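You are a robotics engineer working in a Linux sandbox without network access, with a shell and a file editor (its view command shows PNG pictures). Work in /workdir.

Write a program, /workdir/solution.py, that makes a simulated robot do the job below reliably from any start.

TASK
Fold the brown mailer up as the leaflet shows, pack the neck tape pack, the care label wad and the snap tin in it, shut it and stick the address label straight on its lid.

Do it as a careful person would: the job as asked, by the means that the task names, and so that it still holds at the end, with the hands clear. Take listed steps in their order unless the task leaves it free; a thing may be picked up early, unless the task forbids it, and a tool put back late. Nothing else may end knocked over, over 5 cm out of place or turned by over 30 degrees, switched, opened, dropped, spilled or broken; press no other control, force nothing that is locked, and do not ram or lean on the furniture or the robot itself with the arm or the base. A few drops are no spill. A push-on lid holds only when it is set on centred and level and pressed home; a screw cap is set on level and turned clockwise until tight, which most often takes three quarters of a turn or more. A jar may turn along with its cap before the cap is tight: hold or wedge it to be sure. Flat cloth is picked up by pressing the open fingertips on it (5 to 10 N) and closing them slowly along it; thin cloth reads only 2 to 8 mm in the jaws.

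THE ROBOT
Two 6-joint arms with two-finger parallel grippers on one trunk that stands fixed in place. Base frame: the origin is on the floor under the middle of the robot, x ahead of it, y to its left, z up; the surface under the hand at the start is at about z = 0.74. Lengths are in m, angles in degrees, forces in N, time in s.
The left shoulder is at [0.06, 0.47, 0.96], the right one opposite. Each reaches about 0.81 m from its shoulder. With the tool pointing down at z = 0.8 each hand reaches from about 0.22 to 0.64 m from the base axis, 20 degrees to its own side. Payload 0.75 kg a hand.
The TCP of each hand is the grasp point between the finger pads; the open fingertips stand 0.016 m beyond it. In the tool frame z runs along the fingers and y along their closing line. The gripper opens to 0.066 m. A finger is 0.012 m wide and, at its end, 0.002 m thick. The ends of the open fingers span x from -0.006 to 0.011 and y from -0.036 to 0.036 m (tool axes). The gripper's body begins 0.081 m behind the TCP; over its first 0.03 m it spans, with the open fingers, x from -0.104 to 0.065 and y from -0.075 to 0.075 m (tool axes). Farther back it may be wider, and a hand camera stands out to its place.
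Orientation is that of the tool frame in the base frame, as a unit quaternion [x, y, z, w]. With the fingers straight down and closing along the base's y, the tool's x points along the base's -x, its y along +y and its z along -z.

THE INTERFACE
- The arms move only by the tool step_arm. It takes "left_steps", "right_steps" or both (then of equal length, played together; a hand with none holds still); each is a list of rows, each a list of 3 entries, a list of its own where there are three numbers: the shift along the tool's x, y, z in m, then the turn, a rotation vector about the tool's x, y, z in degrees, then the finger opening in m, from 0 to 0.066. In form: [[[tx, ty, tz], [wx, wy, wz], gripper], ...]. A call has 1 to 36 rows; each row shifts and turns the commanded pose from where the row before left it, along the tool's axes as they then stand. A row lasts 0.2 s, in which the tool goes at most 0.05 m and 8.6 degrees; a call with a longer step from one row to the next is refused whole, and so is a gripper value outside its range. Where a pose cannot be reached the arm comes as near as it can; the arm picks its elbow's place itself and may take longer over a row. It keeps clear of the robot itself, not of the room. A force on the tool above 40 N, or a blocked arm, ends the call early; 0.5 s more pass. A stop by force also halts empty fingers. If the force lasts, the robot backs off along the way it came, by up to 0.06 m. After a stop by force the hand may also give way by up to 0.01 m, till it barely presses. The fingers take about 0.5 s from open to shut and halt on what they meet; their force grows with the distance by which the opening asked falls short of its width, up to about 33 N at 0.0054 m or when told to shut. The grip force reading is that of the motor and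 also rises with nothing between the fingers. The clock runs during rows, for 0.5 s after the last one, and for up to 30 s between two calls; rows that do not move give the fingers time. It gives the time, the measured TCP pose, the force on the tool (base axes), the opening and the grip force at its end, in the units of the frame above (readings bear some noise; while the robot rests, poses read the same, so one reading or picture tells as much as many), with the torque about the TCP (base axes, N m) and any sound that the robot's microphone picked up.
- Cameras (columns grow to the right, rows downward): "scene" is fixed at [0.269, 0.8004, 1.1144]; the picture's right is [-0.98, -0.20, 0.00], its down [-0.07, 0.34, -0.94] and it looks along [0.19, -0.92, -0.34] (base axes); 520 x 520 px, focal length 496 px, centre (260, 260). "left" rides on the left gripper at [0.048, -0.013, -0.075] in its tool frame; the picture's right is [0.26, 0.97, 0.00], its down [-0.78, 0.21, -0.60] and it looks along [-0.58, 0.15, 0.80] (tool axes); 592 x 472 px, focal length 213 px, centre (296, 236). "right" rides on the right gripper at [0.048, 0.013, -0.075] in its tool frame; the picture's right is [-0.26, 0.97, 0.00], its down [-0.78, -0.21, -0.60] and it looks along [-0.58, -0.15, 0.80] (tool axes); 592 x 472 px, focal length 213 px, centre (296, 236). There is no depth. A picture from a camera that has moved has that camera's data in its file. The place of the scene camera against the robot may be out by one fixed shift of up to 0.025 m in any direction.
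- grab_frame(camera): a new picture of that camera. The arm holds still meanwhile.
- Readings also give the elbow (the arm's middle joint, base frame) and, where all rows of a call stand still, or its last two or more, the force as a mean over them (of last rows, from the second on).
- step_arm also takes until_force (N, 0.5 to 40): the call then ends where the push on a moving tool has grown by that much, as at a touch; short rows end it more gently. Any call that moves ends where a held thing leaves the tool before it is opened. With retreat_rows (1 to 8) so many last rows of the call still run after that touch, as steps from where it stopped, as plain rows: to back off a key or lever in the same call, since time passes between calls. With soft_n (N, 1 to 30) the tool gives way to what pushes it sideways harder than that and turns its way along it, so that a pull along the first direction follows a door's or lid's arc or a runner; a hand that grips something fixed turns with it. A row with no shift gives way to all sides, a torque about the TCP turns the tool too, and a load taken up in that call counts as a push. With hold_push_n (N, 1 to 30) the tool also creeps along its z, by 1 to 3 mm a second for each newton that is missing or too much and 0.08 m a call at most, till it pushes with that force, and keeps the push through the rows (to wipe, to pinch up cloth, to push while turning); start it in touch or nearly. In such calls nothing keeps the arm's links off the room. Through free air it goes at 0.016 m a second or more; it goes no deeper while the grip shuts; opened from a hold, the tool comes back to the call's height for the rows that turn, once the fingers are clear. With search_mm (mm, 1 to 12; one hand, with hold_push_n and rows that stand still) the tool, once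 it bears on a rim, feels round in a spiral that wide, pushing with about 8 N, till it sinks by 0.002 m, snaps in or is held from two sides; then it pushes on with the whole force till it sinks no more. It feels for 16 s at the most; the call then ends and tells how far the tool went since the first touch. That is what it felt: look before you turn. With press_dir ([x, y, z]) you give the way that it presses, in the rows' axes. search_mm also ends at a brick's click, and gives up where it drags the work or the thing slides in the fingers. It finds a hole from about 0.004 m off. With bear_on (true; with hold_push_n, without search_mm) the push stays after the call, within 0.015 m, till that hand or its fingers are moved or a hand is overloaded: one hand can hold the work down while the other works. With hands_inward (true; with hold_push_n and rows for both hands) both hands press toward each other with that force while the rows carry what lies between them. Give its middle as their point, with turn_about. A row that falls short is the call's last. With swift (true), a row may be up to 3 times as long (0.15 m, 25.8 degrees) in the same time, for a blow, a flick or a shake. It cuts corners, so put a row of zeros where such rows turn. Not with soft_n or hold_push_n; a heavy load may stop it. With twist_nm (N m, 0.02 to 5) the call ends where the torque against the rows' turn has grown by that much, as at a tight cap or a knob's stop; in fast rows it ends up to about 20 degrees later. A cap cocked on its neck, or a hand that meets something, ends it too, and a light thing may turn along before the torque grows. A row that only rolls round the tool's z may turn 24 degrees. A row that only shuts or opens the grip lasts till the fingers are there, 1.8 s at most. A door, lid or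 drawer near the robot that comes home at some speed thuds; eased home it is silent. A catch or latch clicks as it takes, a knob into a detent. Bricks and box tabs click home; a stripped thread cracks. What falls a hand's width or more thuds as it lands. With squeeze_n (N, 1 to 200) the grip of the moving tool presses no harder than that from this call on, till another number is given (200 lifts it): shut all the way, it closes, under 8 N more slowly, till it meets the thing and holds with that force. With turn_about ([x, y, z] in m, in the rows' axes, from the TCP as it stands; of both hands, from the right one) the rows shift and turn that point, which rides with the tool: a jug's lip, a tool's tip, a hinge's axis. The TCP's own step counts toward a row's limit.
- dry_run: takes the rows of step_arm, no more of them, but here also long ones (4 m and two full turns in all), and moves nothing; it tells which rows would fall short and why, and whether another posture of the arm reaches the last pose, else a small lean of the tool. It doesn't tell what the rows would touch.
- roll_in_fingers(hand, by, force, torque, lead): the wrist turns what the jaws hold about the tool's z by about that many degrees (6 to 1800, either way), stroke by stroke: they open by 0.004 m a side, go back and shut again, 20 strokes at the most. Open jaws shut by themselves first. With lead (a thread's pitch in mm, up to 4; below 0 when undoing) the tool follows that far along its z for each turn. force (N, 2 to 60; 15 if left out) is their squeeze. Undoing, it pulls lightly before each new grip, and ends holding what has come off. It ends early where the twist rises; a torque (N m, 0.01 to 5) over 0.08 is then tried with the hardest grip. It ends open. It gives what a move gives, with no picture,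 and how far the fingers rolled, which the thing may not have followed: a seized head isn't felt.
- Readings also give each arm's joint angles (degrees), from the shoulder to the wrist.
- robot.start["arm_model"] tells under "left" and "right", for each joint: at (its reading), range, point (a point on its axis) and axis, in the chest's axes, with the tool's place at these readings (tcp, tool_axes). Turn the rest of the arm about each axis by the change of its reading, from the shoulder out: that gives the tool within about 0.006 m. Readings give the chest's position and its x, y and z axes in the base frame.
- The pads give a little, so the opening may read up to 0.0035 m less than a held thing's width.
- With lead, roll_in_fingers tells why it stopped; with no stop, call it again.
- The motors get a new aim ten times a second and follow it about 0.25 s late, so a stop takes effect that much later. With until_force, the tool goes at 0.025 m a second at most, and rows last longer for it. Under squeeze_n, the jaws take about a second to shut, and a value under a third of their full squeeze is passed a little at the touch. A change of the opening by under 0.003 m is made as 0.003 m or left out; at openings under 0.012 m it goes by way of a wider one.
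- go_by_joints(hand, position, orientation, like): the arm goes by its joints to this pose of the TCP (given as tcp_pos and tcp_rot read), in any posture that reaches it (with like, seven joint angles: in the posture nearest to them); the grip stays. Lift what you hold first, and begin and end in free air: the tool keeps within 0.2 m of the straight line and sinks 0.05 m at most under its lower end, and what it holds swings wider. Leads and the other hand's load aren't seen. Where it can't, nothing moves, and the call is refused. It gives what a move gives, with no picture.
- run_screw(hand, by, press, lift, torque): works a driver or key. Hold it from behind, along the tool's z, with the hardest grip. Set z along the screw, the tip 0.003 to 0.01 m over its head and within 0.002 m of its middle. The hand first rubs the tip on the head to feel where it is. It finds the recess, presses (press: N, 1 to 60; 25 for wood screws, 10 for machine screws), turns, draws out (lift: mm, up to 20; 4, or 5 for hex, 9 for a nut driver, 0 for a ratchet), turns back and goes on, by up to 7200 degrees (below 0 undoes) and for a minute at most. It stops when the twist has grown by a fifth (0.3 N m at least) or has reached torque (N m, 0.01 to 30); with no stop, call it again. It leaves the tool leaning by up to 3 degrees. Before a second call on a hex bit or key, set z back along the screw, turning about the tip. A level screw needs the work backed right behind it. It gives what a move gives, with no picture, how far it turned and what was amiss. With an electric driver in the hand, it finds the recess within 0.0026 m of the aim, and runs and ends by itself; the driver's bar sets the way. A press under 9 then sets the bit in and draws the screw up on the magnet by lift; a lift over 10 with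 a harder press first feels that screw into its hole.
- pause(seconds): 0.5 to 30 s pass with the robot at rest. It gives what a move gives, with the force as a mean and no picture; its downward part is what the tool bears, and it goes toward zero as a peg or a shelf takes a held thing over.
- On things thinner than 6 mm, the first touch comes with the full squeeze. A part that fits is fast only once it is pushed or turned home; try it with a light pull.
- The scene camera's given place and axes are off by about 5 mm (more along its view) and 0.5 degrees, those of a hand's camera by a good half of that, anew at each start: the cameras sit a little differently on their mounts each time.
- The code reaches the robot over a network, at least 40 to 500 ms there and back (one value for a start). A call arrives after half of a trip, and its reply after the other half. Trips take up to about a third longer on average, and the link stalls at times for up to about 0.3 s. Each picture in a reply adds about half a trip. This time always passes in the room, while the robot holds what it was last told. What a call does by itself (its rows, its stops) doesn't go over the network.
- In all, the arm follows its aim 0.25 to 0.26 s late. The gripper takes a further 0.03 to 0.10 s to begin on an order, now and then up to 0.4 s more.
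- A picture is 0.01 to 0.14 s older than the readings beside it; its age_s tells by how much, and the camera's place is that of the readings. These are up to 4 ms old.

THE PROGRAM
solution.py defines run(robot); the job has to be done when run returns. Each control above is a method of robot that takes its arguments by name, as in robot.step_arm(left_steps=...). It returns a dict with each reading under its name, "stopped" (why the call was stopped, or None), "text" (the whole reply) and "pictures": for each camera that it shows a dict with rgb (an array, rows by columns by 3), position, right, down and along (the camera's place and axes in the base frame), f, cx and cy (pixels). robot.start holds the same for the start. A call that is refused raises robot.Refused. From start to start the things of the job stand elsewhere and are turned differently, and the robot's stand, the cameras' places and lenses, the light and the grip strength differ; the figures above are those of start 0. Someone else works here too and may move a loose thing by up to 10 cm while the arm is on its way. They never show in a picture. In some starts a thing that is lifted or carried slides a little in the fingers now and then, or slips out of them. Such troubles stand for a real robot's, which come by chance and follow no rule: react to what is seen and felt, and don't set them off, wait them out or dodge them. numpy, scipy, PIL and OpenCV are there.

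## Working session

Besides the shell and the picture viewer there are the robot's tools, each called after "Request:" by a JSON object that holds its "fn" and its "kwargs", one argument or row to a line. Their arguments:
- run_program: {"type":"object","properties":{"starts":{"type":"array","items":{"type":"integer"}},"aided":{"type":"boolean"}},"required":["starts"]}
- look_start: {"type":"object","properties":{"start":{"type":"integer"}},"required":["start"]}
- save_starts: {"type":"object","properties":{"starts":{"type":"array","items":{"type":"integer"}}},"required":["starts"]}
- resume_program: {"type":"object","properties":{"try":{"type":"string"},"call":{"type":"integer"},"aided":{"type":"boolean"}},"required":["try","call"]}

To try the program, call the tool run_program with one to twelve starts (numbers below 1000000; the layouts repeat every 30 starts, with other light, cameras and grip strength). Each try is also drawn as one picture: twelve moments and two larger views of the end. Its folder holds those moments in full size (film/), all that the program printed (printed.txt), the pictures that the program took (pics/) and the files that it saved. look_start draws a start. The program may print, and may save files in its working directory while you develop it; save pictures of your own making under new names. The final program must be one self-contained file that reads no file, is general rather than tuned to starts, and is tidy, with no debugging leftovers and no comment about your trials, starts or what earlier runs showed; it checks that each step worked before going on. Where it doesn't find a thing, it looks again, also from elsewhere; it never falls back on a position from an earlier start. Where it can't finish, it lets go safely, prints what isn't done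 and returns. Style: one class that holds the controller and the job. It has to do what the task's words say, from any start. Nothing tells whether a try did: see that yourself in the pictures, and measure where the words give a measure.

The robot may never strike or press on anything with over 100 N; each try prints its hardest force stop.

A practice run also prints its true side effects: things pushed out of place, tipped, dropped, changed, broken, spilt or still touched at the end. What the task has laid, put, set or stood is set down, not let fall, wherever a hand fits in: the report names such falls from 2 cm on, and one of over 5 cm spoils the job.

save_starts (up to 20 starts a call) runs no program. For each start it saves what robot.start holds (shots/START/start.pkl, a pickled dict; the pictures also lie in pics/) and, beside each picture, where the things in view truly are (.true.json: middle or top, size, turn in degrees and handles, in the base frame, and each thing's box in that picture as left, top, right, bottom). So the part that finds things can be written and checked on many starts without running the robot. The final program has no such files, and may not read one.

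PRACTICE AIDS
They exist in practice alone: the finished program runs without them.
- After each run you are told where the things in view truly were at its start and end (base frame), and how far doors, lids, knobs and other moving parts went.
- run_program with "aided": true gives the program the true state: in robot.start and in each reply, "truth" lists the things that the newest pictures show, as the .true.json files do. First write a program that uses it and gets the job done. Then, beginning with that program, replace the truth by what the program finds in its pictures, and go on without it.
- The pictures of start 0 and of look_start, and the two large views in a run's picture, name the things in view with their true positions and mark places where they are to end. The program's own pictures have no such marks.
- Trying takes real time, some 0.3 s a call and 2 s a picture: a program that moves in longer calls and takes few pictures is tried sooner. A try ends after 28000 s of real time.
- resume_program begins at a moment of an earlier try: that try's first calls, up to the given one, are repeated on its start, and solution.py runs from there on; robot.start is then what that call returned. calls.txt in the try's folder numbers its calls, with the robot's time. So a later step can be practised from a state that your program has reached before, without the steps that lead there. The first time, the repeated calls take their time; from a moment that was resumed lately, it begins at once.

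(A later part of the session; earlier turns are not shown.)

```bash
cd /workdir && ls && wc -l src/*.py && cat src/a_head.py src/b1_arm.py
```

```text
dbg
design.py
dev.py
e27.py
e28.py
e29.py
e30.py
e31.py
last.sh
lay.py
mk.sh
mock.py
mont.py
moves.pkl
off.py
old
pics
runs
shots
solution.py
src
start0
t1.py
truth.py
wrap.py
  173 src/a_head.py
  221 src/b1_arm.py
   95 src/b2_room.py
  300 src/c_see.py
   42 src/d_job.py
  233 src/e_fold.py
 1064 total
"""Folds a roll-end mailer, packs it, shuts it and labels it.

Lengths are in metres and angles in degrees. The box frame has its origin under
the middle of the mailer's floor, u toward the lid, v to the left and w up.
"""
from collections import namedtuple

import cv2
import numpy as np
from scipy.ndimage import map_coordinates
from scipy.spatial import cKDTree
from scipy.spatial.transform import Rotation

HANDS = ("left", "right")
SIDE = {"left": 1, "right": -1}
OTHER = {"left": "right", "right": "left"}
UP = np.array([0.0, 0.0, 1.0])
DOWN = np.diag([-1.0, 1.0, -1.0])
TABLE = 0.74
PLINTH = (0.184, 0.86)  # the robot's plinth: below this height the hands keep ahead of this x
OPEN = 0.066
ROW_TIME = 0.2
NEAR = 0.02  # a camera sees nothing nearer than this

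# The arm: links, joint ranges, stiffness (N m a degree) and where the fingertips end.
UPPER_ARM = np.array([0.06, 0.0, 0.3])
FOREARM = 0.3
HAND = 0.1997
TIP = 0.016
RANGES = np.array([[-173, 173], [-102, 68], [14, 176], [-173, 173], [-103, 124], [-173, 173]])
STIFFNESS = np.radians([130.0, 190.0, 230.0, 30.0, 60.0, 20.0])

# Spread of an arm's unknowns: joint zeros, joint give, joint play, camera shift and turn, foot shift and tilt.
ARM_SPREAD = np.array([1.0, 0.6, 0.6, 2.0, 2.0, 2.5] + [0.03, 0.08, 0.3, 0.3] + [0.1, 0.1]
                      + [0.0025] * 3 + [0.25] * 3 + [0.001] * 3 + [0.15] * 2)

CARD = 0.003
Aim = namedtuple("Aim", "p turn gap push", defaults=(None, (0.0, 0.0, 0.0)))
Panel = namedtuple("Panel", "parent hinge out outline")


def rot(vector):
    """Rotation matrix of a rotation vector in degrees."""
    return cv2.Rodrigues(np.radians(np.asarray(vector, float)))[0]


def rotvec(matrix):
    return Rotation.from_matrix(matrix).as_rotvec(degrees=True)


def rx(angle):
    return rot([angle, 0, 0])


def ry(angle):
    return rot([0, angle, 0])


def rz(angle):
    return rot([0, 0, angle])


def unit(vector):
    vector = np.asarray(vector, float)
    return vector / (np.linalg.norm(vector, axis=-1, keepdims=True) + 1e-12)


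def wrap(angle, period=360.0):
    return (angle + period / 2) % period - period / 2


def facing(heading, lean=0.0, roll=0.0):
    """Tool axes: fingers down and leant toward the heading; without roll the camera is on the lower side."""
    return rz(heading) @ ry(-lean) @ DOWN @ rz(roll)


def pointing(along, camera):
    """Tool axes from the way the fingers point and the side the camera is on."""
    z = unit(along)
    x = unit(camera - z * np.dot(camera, z))
    return np.column_stack([x, np.cross(z, x), z])


def pose(point, turn, gap=0.0, push=(0, 0, 0), finger=0):
    """An aim from millimetres: for the point between the fingertips, or for the tip of one finger (1 or -1)."""
    return Aim((np.array(point) - finger * turn[:, 1] * gap / 2) / 1000, turn, gap / 1000, np.array(push, float))


def moved(aim, turn, shift):
    return Aim(turn @ aim.p + shift, turn @ aim.turn, aim.gap, turn @ aim.push)


def pushing(aim, *force):
    return aim._replace(push=np.array(force, float))


def shifted(aim, shift):
    return aim._replace(p=aim.p + shift)


def drawn_back(aim, distance):
    return aim._replace(p=aim.p - aim.turn[:, 2] * distance, push=np.zeros(3))


def sin(angle):
    return np.sin(np.radians(angle))


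def cos(angle):
    return np.cos(np.radians(angle))


def mailer_panels():
    """The blank as it lies flat: each panel's parent, hinge, way out from the hinge and outline (mm)."""
    def mirrored(half):
        return half + [(u, -v) for u, v in half[::-1]]

    panels = {
        "floor": (None, (0, 0), (1, 0), mirrored([(-56.6, 93.2), (56.6, 93.2)])),
        "front": ("floor", (-56.6, 0), (-1, 0),
                  mirrored([(-109.3, 0.1), (-112.3, 7.3), (-119.6, 10.3), (-119.6, 90), (-56.6, 90)])),
        "back": ("floor", (56.6, 0), (1, 0), mirrored([(56.6, 90), (119.6, 90)])),
        "lid": ("back", (119.6, 0), (1, 0), mirrored([(119.6, 82.3), (229, 82.3)])),
        "tuck": ("lid", (229, 0), (1, 0), mirrored([(229, 77.6), (268.7, 77.6), (281.4, 72.3), (286.7, 59.6)])),
    }
    ear = [(59.7, 90), (59.7, 139.7), (62.7, 142.7), (101.8, 142.7), (116.8, 115.9), (116.8, 90)]
    inner = [(53.9, 163.2), (51, 224.7), (39, 224.7), (38, 227.5), (20, 227.5), (19, 224.7)]
    wing = [(122, 81.6), (126.5, 98.3), (136, 111.6), (149, 122.8), (166, 136.3), (204.2, 136.3), (223.1, 83),
            (223.1, 81.6)]
    sided = {
        "front ear": ("front", 90, [(-u, v) for u, v in ear]),
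        "back ear": ("back", 90, ear),
        "outer": ("floor", 93.2, [(-58.1, 93.2), (-58.1, 156.3), (58.1, 156.3), (58.1, 93.2)]),
        "top": ("outer", 156.3, [(-53.9, 156.3), (-53.9, 163.2), (53.9, 163.2), (53.9, 156.3)]),
        "inner": ("top", 163.2, inner + [(-u, v) for u, v in inner[::-1]]),
        "wing": ("lid", 81.6, wing),
    }
    for hand, side in SIDE.items():
        for name, (parent, hinge, outline) in sided.items():
            parent = f"{hand} {parent}" if parent in sided else parent
            panels[f"{hand} {name}"] = (parent, (0, side * hinge), (0, side), [(u, side * v) for u, v in outline])
    return {name: Panel(parent, np.array([*hinge, 500 * CARD]) / 1000, np.array([*out, 0.0]), np.array(outline) / 1000)
            for name, (parent, hinge, out, outline) in panels.items()}


def block(xs, ys, behind, step=15):
    """Points all over a block of the gripper (mm; tool axes, from the fingertips)."""
    spans = [np.linspace(a, b, max(2, round((b - a) / step) + 1)) for a, b in (xs, ys, behind)]
    return np.stack(np.meshgrid(*spans), -1).reshape(-1, 3) * (0.001, 0.001, -0.001)


def finger_edges():
    """Points along the four edges of the finger on the +y side (tool axes, from its tip)."""
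    behind = np.r_[0:56:4, 60:90:8]
    width = np.interp(behind, (0, 14, 40, 55, 70), (7, 8.5, 21, 28, 24))
    faces = (behind / 16, np.interp(behind, (0, 40, 55), (2.5, 21, 25)))
    return np.vstack([np.c_[2 + side * width, face, -behind] for side in (-1, 1) for face in faces]) / 1000


FINGER = finger_edges()
GRIPPER_BODY = np.vstack([block((-30, 30), (-75, 75), (97, 112)), block((-35, 30), (-30, 30), (125, 230), 30),
                          block((-110, -50), (-25, 25), (112, 150), 20), block((45, 65), (-25, 25), (83, 105), 20)])
PANELS = mailer_panels()
SLOTS = [np.array([(17.5, 84.6), (41.5, 84.6), (41.5, 89.3), (17.5, 89.3)]) * (su, sv) / 1000
         for su in (1, -1) for sv in (1, -1)]
LID_PINCH = pose((170, 66, 1.5), pointing((-sin(33), -cos(33), 0), np.array([1.0, 0, 0])))
FRONT_PINCH = pose((-100, 40, 1.5), pointing((cos(12), -sin(12), 0), np.array([0, 1.0, 0])))


class Setback(Exception):
    """A step did not work and could not be mended."""


class MailerJob:
    def __init__(self, robot):
        self.robot = robot
        self.reading = robot.start
        self.shoulder = {h: np.array(robot.start["arm_model"][h]["point"][1]) + robot.start["chest position"]
                         for h in HANDS}
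        self.errors = {h: np.zeros(len(ARM_SPREAD)) for h in HANDS}
        self.mount, self.command, self.aim, self.planned = {}, {}, {}, {}
        self.slack = {h: np.zeros(6) for h in HANDS}
        self.trim = {h: np.zeros((2, 6)) for h in HANDS}
        for h in HANDS:
            p, turn = self.read_pose(h)
            picture = robot.start["pictures"][h]
            self.mount[h] = (turn.T @ (picture["position"] - p), turn.T @ self.given_axes(picture))
            self.take_over(h, OPEN)
        self.box = np.zeros(3)
        self.angles = dict.fromkeys(PANELS, 0.0)
        self.scene_pose = None
        self.prepare_model()

    # ---------------------------------------------------------------- kinematics

    def chain(self, hand, q):
        """Joint axes, points on them, and the TCP's place and axes for these joint angles."""
        s, shoulder = -SIDE[hand], self.shoulder[hand]
        waist = rz(s * q[0])
        upper = waist @ ry(q[1])
        fore = upper @ ry(q[2])
        elbow = shoulder + upper @ UPPER_ARM
        wrist = elbow + fore[:, 2] * FOREARM
        pitch = fore @ rz(s * q[3]) @ ry(q[4])
        turn = pitch @ rz(s * q[5])
        axes = np.array([s * UP, upper[:, 1], upper[:, 1], s * fore[:, 2], pitch[:, 1], s * turn[:, 2]])
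        return axes, np.array([shoulder, shoulder, elbow, wrist, wrist, wrist]), wrist + turn[:, 2] * HAND, turn

    def solve(self, hand, p, turn, near=None):
        """Joint angles that put the TCP there, or None where it is too far."""
        s = -SIDE[hand]
        wrist = p - turn[:, 2] * HAND - self.shoulder[hand]
        upper, offset = np.linalg.norm(UPPER_ARM), np.arctan2(UPPER_ARM[0], UPPER_ARM[2])
        cosine = (wrist @ wrist - upper ** 2 - FOREARM ** 2) / (2 * upper * FOREARM)
        if abs(cosine) > 1:
            return None
        bend = np.arccos(cosine)
        lean = np.arctan2(np.hypot(*wrist[:2]), wrist[2]) - np.arctan2(FOREARM * np.sin(bend), upper + FOREARM * cosine)
        waist, q1, q2 = np.degrees([np.arctan2(wrist[1], wrist[0]), lean - offset, bend + offset])
        m = (rz(waist) @ ry(q1 + q2)).T @ turn
        a, b, c = np.degrees([np.arctan2(m[1, 2], m[0, 2]), np.arccos(np.clip(m[2, 2], -1, 1)),
                              np.arctan2(m[2, 1], -m[2, 0])])
        ways = [np.array([s * waist, q1, q2, s * a, b, s * c]),
                np.array([s * waist, q1, q2, wrap(s * a + 180), -b, wrap(s * c + 180)])]
        return ways[0] if near is None else min(ways, key=lambda q: abs(wrap(q - near)).sum())

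    def load(self, hand, q):
        """The torque that the arm's own weight puts on each joint."""
        axes, points, _, turn = self.chain(hand, q)
        masses = ((1, 0.8, 0.25 * points[1] + 0.75 * points[2]), (2, 0.75, (points[2] + points[3]) / 2),
                  (4, 0.75, points[3] + 0.085 * turn[:, 2]))
        torque = np.zeros(6)
        for last, mass, middle in masses:
            arm = middle - points
            torque[:last + 1] += (9.8 * mass * (arm[:, 0] * axes[:, 1] - arm[:, 1] * axes[:, 0]))[:last + 1]
        return torque

    def joint_errors(self, hand, q, errors):
        torque = self.load(hand, q)
        shift = errors[:6].copy()
        shift[1:5] += errors[6:10] * torque[1:5]
        shift[3:5] += errors[10:12] * np.tanh(torque[3:5] / 0.05)
        return shift

    def true_pose(self, hand, q, errors=None):
        """Where the TCP truly is at these joint readings."""
        errors = self.errors[hand] if errors is None else errors
        p, turn = self.chain(hand, q + self.joint_errors(hand, q, errors))[2:]
        tilt = rot([*errors[21:23], 0])
        return self.shoulder[hand] + errors[18:21] + tilt @ (p - self.shoulder[hand]), tilt @ turn

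    def joints_for(self, hand, tip, turn, near=None):
        """The joint readings at which the fingertips truly stand there, or None out of reach."""
        errors = self.errors[hand]
        back = rot([*errors[21:23], 0]).T
        p = self.shoulder[hand] + back @ (tip - TIP * turn[:, 2] - self.shoulder[hand] - errors[18:21])
        q = self.solve(hand, p, back @ turn, near)
        if q is None:
            return None
        q = q - self.joint_errors(hand, q, errors)
        return q if np.all((q > RANGES[:, 0]) & (q < RANGES[:, 1])) else None

    def read_pose(self, hand):
        turn = Rotation.from_quat(self.reading[f"{hand}_tcp_rot"]).as_matrix()
        return np.array(self.reading[f"{hand}_tcp_pos"]), turn

    def joints(self, hand):
        coarse = np.delete(self.reading[f"{hand}_joint angles"], 2)
        fine = self.solve(hand, *self.read_pose(hand), coarse)
        return coarse if fine is None or abs(fine - coarse).max() > 1 else (fine + coarse) / 2

    def tip(self, hand):
        """The true place of the fingertips and the tool's axes."""
        p, turn = self.true_pose(hand, self.joints(hand))
        return p + TIP * turn[:, 2], turn

    # ---------------------------------------------------------------- motion

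    def take_over(self, hand, gap):
        """Carries on from the measured pose, which is what the robot commands after a stop."""
        self.command[hand] = self.read_pose(hand)
        self.aim[hand] = Aim(*self.tip(hand), gap)
        self.planned[hand] = self.joints(hand)

    def jump(self, hand, tip, turn):
        """Goes by the joints to a pose in free air, which also pins down the commanded pose."""
        q = self.joints_for(hand, tip, turn)
        p, axes = self.chain(hand, q)[2:]
        self.reading = self.robot.go_by_joints(hand=hand, position=p.tolist(), like=np.insert(q, 2, 0).tolist(),
                                               orientation=Rotation.from_matrix(axes).as_quat().tolist())
        self.take_over(hand, self.aim[hand].gap)
        if not self.reading["stopped"]:
            self.command[hand] = (p, axes)

    def lead(self, hand, q, slack):
        """How far the command has to lead each joint against its friction and sag."""
        torque = self.load(hand, q)
        friction = np.array([0.19, 0.5 + 0.08 * abs(torque[1]), 0.45, 0.18, 0.27, 0.17])
        sag = np.array([0, 0.2, 0.17, 0, 0.1, 0]) + np.array([0, 0.17, 0, 0.8, 0.55, 0]) * torque
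        share = (slack + 1) / 2
        return slack * friction - sag + (1 - share) * self.trim[hand][0] + share * self.trim[hand][1]

    def give(self, hand, q, aim):
        """How far the command has to lie beyond each joint for the fingertips to push as the aim asks."""
        axes, points = self.chain(hand, q)[:2]
        return np.cross(axes, aim.p - points) @ np.asarray(aim.push) / STIFFNESS

    def rows_to(self, hand, aims):
        """Rows of step_arm that take the hand through these aims, one row each."""
        poses, q, slack = [], self.planned[hand], self.slack[hand]
        wanted = q + self.give(hand, q, self.aim[hand])
        for aim in aims:
            before, q = q, self.joints_for(hand, aim.p, aim.turn, q)
            if q is None or abs(q - before).max() > 60:
                raise Setback(f"the {hand} hand cannot reach {np.round(aim.p, 3)}")
            before, wanted = wanted, q + self.give(hand, q, aim)
            slack = np.clip(slack + (wanted - before) / 0.08, -1, 1)
            poses.append((*self.chain(hand, wanted + self.lead(hand, q, slack))[2:], aim.gap))
        rows, (p, turn) = [], self.command[hand]
        for goal, axes, gap in poses:
            shift, spin = turn.T @ (goal - p), rotvec(turn.T @ axes)
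            scale = max(1.0, np.linalg.norm(shift) / 0.049, np.linalg.norm(spin) / 8.5)
            rows.append([(shift / scale).tolist(), (spin / scale).tolist(), float(gap)])
            p, turn = p + turn @ shift / scale, turn @ rot(spin / scale)
        return rows, (p, turn), q, slack

    def move(self, paths, speed=0.12, spin=35.0, wait=0, free=True, **options):
        """Takes the hands through their aims together, in straight lines. Returns False after a stop by force."""
        paths = {h: [path] if isinstance(path, Aim) else list(path) for h, path in paths.items()}
        steps, last = {h: [] for h in paths}, {h: self.aim[h] for h in paths}
        for i in range(max(map(len, paths.values()))):
            goals = {h: path[min(i, len(path) - 1)] for h, path in paths.items()}
            turns = {h: rotvec(last[h].turn.T @ goals[h].turn) for h in paths}
            count = max(max(np.linalg.norm(goals[h].p - last[h].p) / speed, np.linalg.norm(turns[h]) / spin)
                        for h in paths)
            count = max(1, int(np.ceil(count / ROW_TIME - 1e-6)))
            for h, goal in goals.items():
                a, gap = last[h], last[h].gap if goal.gap is None else goal.gap
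                steps[h] += [Aim(a.p + (goal.p - a.p) * t, a.turn @ rot(turns[h] * t), gap,
                                 np.add(a.push, np.subtract(goal.push, a.push) * t))
                             for t in np.arange(1, count + 1) / count]
                last[h] = steps[h][-1]
        for h in paths:
            steps[h] += [last[h]] * wait
            self.rows_to(h, steps[h][::2] + steps[h][-1:])
        for first in range(0, max(map(len, steps.values())), 36):
            plans = {h: self.rows_to(h, steps[h][first:first + 36]) for h in paths}
            self.reading = self.robot.step_arm(**{f"{h}_steps": plan[0] for h, plan in plans.items()}, **options)
            for h, (rows, self.command[h], self.planned[h], self.slack[h]) in plans.items():
                self.aim[h] = steps[h][first + len(rows) - 1]
            if self.reading["stopped"]:
                self.after_stop(paths)
                return False
        if free:
            for h in paths:
                self.learn_friction(h, 0.4)
        return True

    def after_stop(self, hands):
        for h in hands:
            self.take_over(h, self.aim[h].gap)

    def learn_friction(self, hand, gain):
        miss = self.planned[hand] - self.joints(hand)
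        for row, way in enumerate((-1, 1)):
            driven = self.slack[hand] * way > 0.99
            self.trim[hand][row] = np.clip(self.trim[hand][row] + gain * miss * driven, -1.0, 1.0)

    def settle(self, *hands, within=0.0012, tries=3):
        """Nudges the joints until the fingertips stand at their aims."""
        for _ in range(tries):
            off = [h for h in hands if np.linalg.norm(self.tip(h)[0] - self.aim[h].p) > within]
            if not off:
                return
            for h in off:
                self.learn_friction(h, 0.5)
                self.planned[h] = self.joints(h)
            self.move({h: self.aim[h] for h in off}, wait=1)

    def relax(self, hand):
        """Takes the lead against friction out of the command, so that the joints do not creep."""
        self.slack[hand] = np.zeros(6)
        rows, self.command[hand] = self.rows_to(hand, [self.aim[hand]])[:2]
        self.reading = self.robot.step_arm(**{f"{hand}_steps": rows})

    def grip(self, hand, gap, wait=2, **options):
        """Works the fingers alone and returns the opening that they reach (both in millimetres)."""
        gap = gap / 1000
        self.aim[hand] = self.aim[hand]._replace(gap=gap)
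        self.reading = self.robot.step_arm(**{f"{hand}_steps": [[[0, 0, 0], [0, 0, 0], gap]] * wait}, **options)
        if self.reading["stopped"]:
            self.after_stop([hand])
        return 1000 * self.reading[f"{hand}_finger_gap"]
```

```bash
cd /workdir && cat src/b2_room.py src/e_fold.py
```

```text
    # ---------------------------------------------------------------- clearances

    def placed(self, aim, side, box=None):
        """An aim in the room, from one in the box frame that is written for work on the left side."""
        box, mirror = self.box if box is None else box, np.diag([1, side, 1])
        return moved(Aim(mirror @ aim.p, mirror @ aim.turn @ mirror, aim.gap, mirror @ aim.push), rz(box[2]), (*box[:2], TABLE))

    def play(self, hand, *aims, **options):
        """Takes a hand through aims in the box frame; they are written for the left hand and mirrored for the right."""
        return self.move({hand: [self.placed(aim, SIDE[hand]) for aim in aims]}, **options)

    def play_both(self, left, right, **options):
        return self.move({h: [self.placed(aim, SIDE[h]) for aim in aims] for h, aims in zip(HANDS, (left, right))},
                         **options)

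    def press_on(self, hand, aim, force=14, above=0.06):
        """Brings the fingers down on flat card and leaves them pressing. Returns the aim that they press at."""
        aim = shifted(aim, UP * (CARD - self.hull(aim, FINGER)[:, 2].min()))
        self.reach(hand, drawn_back(aim, above))
        self.play(hand, shifted(aim, UP * 0.004), speed=0.08)
        self.play(hand, pushing(aim, 0, 0, -force), speed=0.02, free=False, wait=1)
        self.relax(hand)
        return pushing(aim, 0, 0, -force)

    def let_up(self, *hands, back=0.06):
        self.move({h: pushing(shifted(self.aim[h], UP * 0.006), 0, 0, 0) for h in hands}, speed=0.02, free=False)
        self.move({h: drawn_back(self.aim[h], back) for h in hands})

    def riding(self, aim, panel, angles):
        """Where an aim on the flat blank goes with its panel."""
        return moved(aim, *self.folded(angles)[panel])

    def on_panel(self, hand, panel):
        """The aim on the flat blank that the hand has now, if it rides with this panel."""
        turn, shift = self.folded(self.angles, self.box)[panel]
        return self.placed(moved(self.aim[hand], turn.T, -turn.T @ shift - UP * TABLE), SIDE[hand], np.zeros(3))

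    @staticmethod
    def hull(aim, fingers=FINGER[FINGER[:, 2] < -0.025], body=GRIPPER_BODY):
        """Points on the gripper's hull, all but the ends of the fingers."""
        fingers = fingers + (0, aim.gap / 2, 0)
        return aim.p + np.vstack([fingers, fingers * (1, -1, 1), body]) @ aim.turn.T

    def touching(self, aim, panel, angles, inside=False):
        """The aim, moved square to a panel until the fingers just touch its outer (or inner) face."""
        turn, shift = self.folded(angles)[panel]
        flat = (self.hull(aim, FINGER, np.zeros((0, 3))) - shift) @ turn
        cells = np.clip(flat[:, :2] * 2000 + (300.5, 500.5), 0, 999).astype(int)
        heights = flat[self.cover[cells[:, 0], cells[:, 1]] == list(PANELS).index(panel) + 1, 2]
        return shifted(aim, turn[:, 2] * (CARD - heights.min() if inside else -heights.max()))

    def card_points(self, angles, box=None):
        """Points all over the mailer when it is folded so."""
        return self.place_points(self.folded(angles, box), *self.face)

    def comfort(self, hand, aim):
        """How far, in degrees, the arm stays from its joint stops and awkward postures at this aim."""
        q = self.joints_for(hand, aim.p, aim.turn)
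        hull = self.hull(aim)
        if q is None or hull[hull[:, 2] < PLINTH[1], 0].min(initial=1) < PLINTH[0] or hull[:, 2].min() < TABLE + 0.006:
            return -1.0
        if self.obstacles.query(hull, distance_upper_bound=0.02)[0].min() < 0.015:
            return -2.0
        return min((q - RANGES[:, 0]).min(), (RANGES[:, 1] - q).min(), q[2] - 25, q[4] - 8)

    def travel(self, hand, goal):
        """Goes to an aim in free air by turning the joints, swerving toward the resting place as far as needed."""
        rest = self.rest_aim(hand)
        first, last, home = self.planned[hand], *(self.joints_for(hand, aim.p, aim.turn) for aim in (goal, rest))
        if last is None:
            raise Setback(f"the {hand} hand cannot reach {np.round(goal.p, 3)}")
        things = cKDTree(np.vstack([self.card_points(self.angles, self.box), self.obstacles.data,
                                    self.hull(self.aim[OTHER[hand]])]))

        def room(aim):
            hull = self.hull(aim, FINGER[::3])
            return min(things.query(hull, distance_upper_bound=0.04)[0].min(), 0.03, hull[:, 2].min() - TABLE,
                       np.maximum(hull[:, 0] - PLINTH[0], hull[:, 2] - PLINTH[1]).min() + 0.02)

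        routes = []
        for pull in (0.0, 0.2, 0.4, 0.7, 1.0):
            corners = [first, *(q + pull * (home - q) * (1, 1, 1, 1, 1, 0.5) for q in (first, last)), last]
            aims = []
            for a, b in zip(corners, corners[1:]):
                for q in np.linspace(a, b, int(np.ceil(max(abs(b - a) / (4, 4, 5, 7, 7, 7.5)))) + 1)[1:]:
                    p, turn = self.true_pose(hand, q)
                    aims.append(Aim(p + TIP * turn[:, 2], turn, goal.gap))
            routes.append((min(map(room, aims + [goal])), -pull, aims + [goal]))
            if routes[-1][0] > min(room(goal), room(self.aim[hand])) - 0.003:
                break
        return self.move({hand: max(routes, key=lambda route: route[:2])[2]}, speed=0.24, spin=42)

    def reach(self, hand, aim):
        return self.travel(hand, self.placed(aim, SIDE[hand]))

    # ---------------------------------------------------------------- small skills

    def stand_by(self, hand):
        self.reach(hand, pose((-20, 190, 170), facing(-75, 42), 66))

    def glance(self, cameras, ranges=None, **options):
        """Looks with these cameras, and updates the mailer's place and the folds that have a range."""
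        views = [self.look(camera) for camera in cameras]
        self.scan_folds(views, ranges or {})
        self.fit_mailer(views, list(ranges or {}), **{"radii": (20, 12, 6, 3, 2), **options})
        self.seen(views, ranges)  #D

    def observe(self, ranges=None):
        for hand in HANDS:
            self.stand_by(hand)
        self.glance(HANDS, ranges)

    def wait(self, seconds):
        self.reading = self.robot.pause(seconds=seconds)

    def pinch(self, hand):
        """Shuts the fingers, and tells whether there is card between them."""
        gap = self.grip(hand, 0)
        self.say("pinch", hand, gap)  #D
        return 1.2 < gap < 6

    def hold_floor(self, hand, u=-20, v=25, gap=50):
        return self.press_on(hand, pose((u, v, 0), facing(-90, 22), gap))

    def drag(self, hand, goal):
        hold = self.hold_floor(hand)
        self.box = np.array(goal, float)
        self.play(hand, hold, speed=0.05, spin=12, free=False, wait=2)
        self.let_up(hand)

    def pry(self, hand, u, edge, hinge, turn, top):
        """Sets the outer fingertip on the table beside a flap, pushes into its edge and swings it up."""
        def at(v, w, inward=0.0, down=0.0, slope=0.0):
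            return pose((u, v, w), turn, 40, (0, -inward * cos(slope), -inward * sin(slope) - down), finger=1)

        def arc(angle, inward=7.0, down=0.0, radius=edge - hinge - 1.2):
            return at(hinge + radius * cos(angle), table + radius * sin(angle), inward, down, angle)

        self.reach(hand, at(edge + 7, 45))
        self.glance([hand], radii=(10, 6, 3, 2))
        self.play(hand, at(edge + 5, 7), speed=0.06)
        self.settle(hand)
        self.play(hand, at(edge + 5, 2), at(edge + 5, 2, down=8), speed=0.02, free=False, wait=1)
        tip, axes = self.tip(hand)
        table = 1000 * (tip[2] + SIDE[hand] * axes[2, 1] * 0.02 - TABLE)
        self.play(hand, arc(0, down=8), speed=0.02, free=False, wait=1)
        self.play(hand, arc(0, down=5), arc(0, down=2.5), arc(0), arc(3), *map(arc, np.linspace(10, top, 6)),
                  speed=0.05, free=False)
        self.play(hand, arc(top - 5, 0, 0, edge - hinge + 20), speed=0.05, free=False)

    # ---------------------------------------------------------------- front and back walls

    def lift_wing(self):
        self.press_on("right", pose((165, 30, 0), facing(-55, 33)), 15)
        self.pry("left", 183, 136.3, 81.6, ry(-8) @ facing(-90, 14, -90), 62)
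        self.glance(["left"], {"left wing": (0, 45)})
        self.let_up("right")

    def on_lid(self, back, gap=0.0, **angles):
        """The left hand's pinch on the lid's edge, with the back wall at this angle."""
        return self.riding(self.lid_pinch._replace(gap=gap / 1000), "lid", {"back": back, **angles})

    def take_lid(self):
        """Slips a finger under the lifted wing, raises the lid on it and pinches the lid."""
        def fork(v, angle, lift=2, lean=52):
            return pose((56.6 + 113.4 * cos(angle), v, lift + 113.4 * sin(angle)), facing(-90, lean, 90 + 0.95 * angle),
                        40, finger=-1)

        self.lid_pinch = LID_PINCH
        self.hold_floor("right", -25)
        self.reach("left", fork(160, 0, 50, 40))
        self.play("left", fork(145, 0, 5, 40), speed=0.08)
        self.play("left", fork(108, 0, 5, 40), fork(100, 6, 3, 40), speed=0.05)
        self.play("left", fork(90, 13, lean=44), fork(76, 20), *[fork(64, a) for a in (28, 45, 60, 78)], speed=0.08)
        self.angles.update({"back": 79, "lid": 7, "left wing": 20})
        self.glance(["right"])
        self.play("left", self.on_lid(64, 40), speed=0.05)
        held = self.pinch("left")
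        self.angles.update({"back": 64, "lid": 0, "left wing": 4})
        self.let_up("right")
        return held

    def take_front(self):
        """Tips the blank up by its lid, so that the right hand can pinch the front wall."""
        self.stand_by("right")
        self.play("left", self.on_lid(82), self.on_lid(100), self.on_lid(120, lid=-8), pushing(self.on_lid(138, lid=-18), 0, 0, -5),
                  speed=0.08, wait=5, free=False)
        self.snap("138", "right")  #D
        self.play("left", self.on_lid(120, lid=-8, lift=5), self.on_lid(100, lift=12), self.on_lid(80, lift=20),
                  self.on_lid(60, lift=45), self.on_lid(48, lift=70), self.on_lid(36, lift=90), speed=0.1, wait=2)
        self.angles.update(back=61, floor=25, lift=90)
        self.reach("right", drawn_back(self.on_front(0, 66, slant=15), 0.06))
        views = [self.look(h) for h in HANDS]
        scores = {tilt: self.agreement(views, {**self.angles, "floor": tilt, "back": 36 + tilt}, self.box)
                  for tilt in range(0, 56, 3)}
        tilt = max(scores, key=scores.get)
        self.angles.update(floor=tilt, back=36 + tilt)
        self.fit_mailer(views, ("floor", "back", "lift"), radii=(20, 12, 6, 3, 2))
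        self.seen(views, ("floor", "back", "lift"))  #D
        self.lid_pinch = self.on_panel("left", "lid")
        aim = self.on_front(0, 66, slant=10)
        self.play("right", drawn_back(aim, 0.04), aim, speed=0.06)
        return self.pinch("right")

    def on_front(self, front, gap=0.0, slant=0.0, **angles):
        """The right hand's pinch on the front wall's edge."""
        angles = {**self.angles, **angles}
        aim, steeper = (self.riding(FRONT_PINCH, "front", {**angles, "front": front + more}) for more in (0, slant))
        return Aim(aim.p, steeper.turn, gap / 1000)

    def raise_front(self):
        """Lowers the blank while the front wall comes up, then presses that wall far over with the outer finger."""
        def press(angle, force=0.0):
            spot = self.riding(pose((-102, 40, 0), DOWN), "front", {"front": angle}).p * 1000
            turn = ry(np.interp(angle, (90, 105, 140), (0, 12, -5))) @ facing(-90, 12)
            return pose(spot, turn, 62, (0.25 * force, 0, -force), finger=-1)

        tilt, back = self.angles["floor"], self.angles["back"]
        stages = [(25, 0.85 * tilt, 70), (45, 0.6 * tilt, 38), (65, 0.3 * tilt, 10), (90, 0, -1), (105, 0, -1)]
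        self.play_both([self.on_lid(back, floor=t, lift=lift) for _, t, lift in stages],
                       [self.on_front(front, floor=t, lift=lift) for front, t, lift in stages], speed=0.06, free=False)
        self.angles.update(floor=0, lift=0)
        self.snap("105", "left", "right")  #D
        self.play("right", press(105), speed=0.06, free=False)
        self.play("right", press(115, 2), press(128, 4), press(141, 6), press(141, 10), speed=0.04, free=False)
        self.wait(12)
        self.snap("front deep", "right", "left")  #D
        self.play("right", *map(press, (135, 120, 100, 80, 70)), speed=0.06)
        self.move({"right": shifted(self.aim["right"], UP * 0.06)})
        self.angles["front"] = 83

    def crease_back(self, lid=-45):
        self.stand_by("right")
        self.play("left", *[pushing(self.on_lid(back, lid=share * lid), 0, 0, -10 * share ** 2)
                            for back, share in ((80, 0), (100, 0.15), (115, 0.45), (130, 0.75), (141, 1))], speed=0.06, free=False)
        self.wait(12)
        self.snap("back deep", "right", "scene")  #D
        self.play("left", *[self.on_lid(b, lid=np.interp(b, (84, 141), (lid / 2, lid)), lift=2) for b in (135, 118, 100, 84)],
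                  speed=0.08, free=False)
        self.grip("left", 40)
        self.move({"left": drawn_back(self.aim["left"], 0.08)})
        self.angles.update(back=84, lid=lid / 2)

    # ---------------------------------------------------------------- ears and side walls

    def fold_ear(self, hand, wall):
        """Pinches an ear, turns it far round and keeps it there, so that it springs back to about square."""
        way, name = (1 if wall == "back" else -1), f"left {wall} ear"

        def hold(angle, gap=0.0, stand=86.0):
            lean = np.interp(angle, (0, 35, 90, 140), (33, 22, 26, 14)) if way > 0 else 0.0
            turn = pointing((-way * cos(lean), -sin(lean), 0), np.array([0.0, way, 0.0]))
            return self.riding(pose((way * 95, 122, 1.5), turn, gap), name, {wall: stand, name: angle})

        start = hold(0, 35, self.angles[wall])
        start = start._replace(turn=start.turn if way > 0 else hold(0).turn)
        self.reach(hand, drawn_back(start, 0.05))
        self.play(hand, start, speed=0.08)
        if not self.pinch(hand):
            return False
        self.play(hand, *map(hold, (0, 20, 40, 60, 80, 100, 120, 135, 146)), speed=0.06, free=False)
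        self.wait(10)
        self.snap("ear", OTHER[hand], hand)  #D
        self.play(hand, *map(hold, (130, 110, 90)), speed=0.06, free=False)
        self.grip(hand, 25)
        self.move({hand: drawn_back(self.aim[hand], 0.05)})
        self.angles[f"{hand} {wall} ear"] = 85
        return True

    def fold_ears(self, hand):
        self.stand_by(hand)
        self.press_on(OTHER[hand], pose((0, 165, 0), facing(-30, 8), 50))
        done = all(self.fold_ear(hand, wall) for wall in ("back", "front"))
        self.let_up(OTHER[hand], back=0.09)
        return done

    def raise_side(self, hand):
        """Pries the side flap off the table, pinches its end and carries it up."""
        def fork(v, w):
            return pose((0, v, w), facing(-90, 40, -90), 40, finger=1)

        def carry(outer, curl, gap=0.0):
            aim = pose((0, 207, 1.5), rz(outer / 8) @ facing(-90, 90, -90), gap)
            return self.riding(aim, "left inner", {"left outer": outer, "left top": curl / 2, "left inner": curl / 2})

        self.pry(hand, 0, 224.7, 160, facing(-90, 14, -90), 60)
        self.glance([hand], {f"{hand} inner": (0, 45)})
        self.play(hand, fork(250, 40), fork(245, 6), speed=0.08)
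        self.play(hand, fork(208, 8), fork(200, 20), fork(192, 35), carry(0, 52, 40), speed=0.05)
        if not self.pinch(hand):
            return False
        self.play(hand, *[carry(*stage) for stage in ((15, 45), (30, 38), (45, 30), (60, 22), (75, 14), (85, 8))],
                  speed=0.06, free=False, wait=5)
        self.snap("raised", OTHER[hand])  #D
        self.play(hand, carry(72, 16), carry(58, 24), speed=0.06, free=False)
        self.grip(hand, 50)
        self.move({hand: drawn_back(self.aim[hand], 0.06)})
        self.angles.update({f"{hand} outer": 49, f"{hand} top": 5, f"{hand} inner": 19})
        return True

    @staticmethod
    def rolling(curl, lean, outside=96):
        """The leading finger on the inner panel when that has come so far round, the other finger outside the wall."""
        v, w = 86.3 - 38 * sin(curl) + 1.5 * cos(curl), 64.6 + 38 * cos(curl) + 1.5 * sin(curl)
        return MailerJob.leading(v, w, lean, min(66, (outside - v) / cos(lean)))

    @staticmethod
    def leading(v, w, lean, gap=66):
        return pose((-4, v, w), ry(np.interp(lean, (15, 33), (-12, 0))) @ facing(-90, lean, -90), gap, finger=-1)

    def start_roll(self, hand):
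        """Pushes the raised flap upright and its end over the ears, down between the front and back walls."""
        self.play(hand, *[self.leading(*stage) for stage in ((195, 150, 30), (190, 88, 35), (170, 88, 35))], speed=0.1)
        self.play(hand, *[self.leading(*stage) for stage in ((135, 96, 35), (100, 100, 35), (69, 86, 35), (55, 76, 34))],
                  *[self.rolling(*stage) for stage in ((90, 33), (105, 29), (120, 25))], speed=0.06, free=False)

    def square_walls(self, hand):
        """Presses on this side's ears and draws them together, which pulls the front and back walls upright."""
        def on_ears(w, gap, force=0.0):
            return pose((0, 76, w), facing(-90, 42), gap, (0, 0, -force))

        self.reach(hand, on_ears(105, 56))
        self.play(hand, on_ears(60, 56), speed=0.08)
        self.snap("over ears", hand)  #D
        self.play(hand, on_ears(52, 56, 2), *[on_ears(w, gap, force) for w, gap, force in
                                              ((50, 48, 3), (48, 40, 4), (46, 32, 5), (44, 24, 6))], speed=0.01, free=False)
        self.relax(hand)
```

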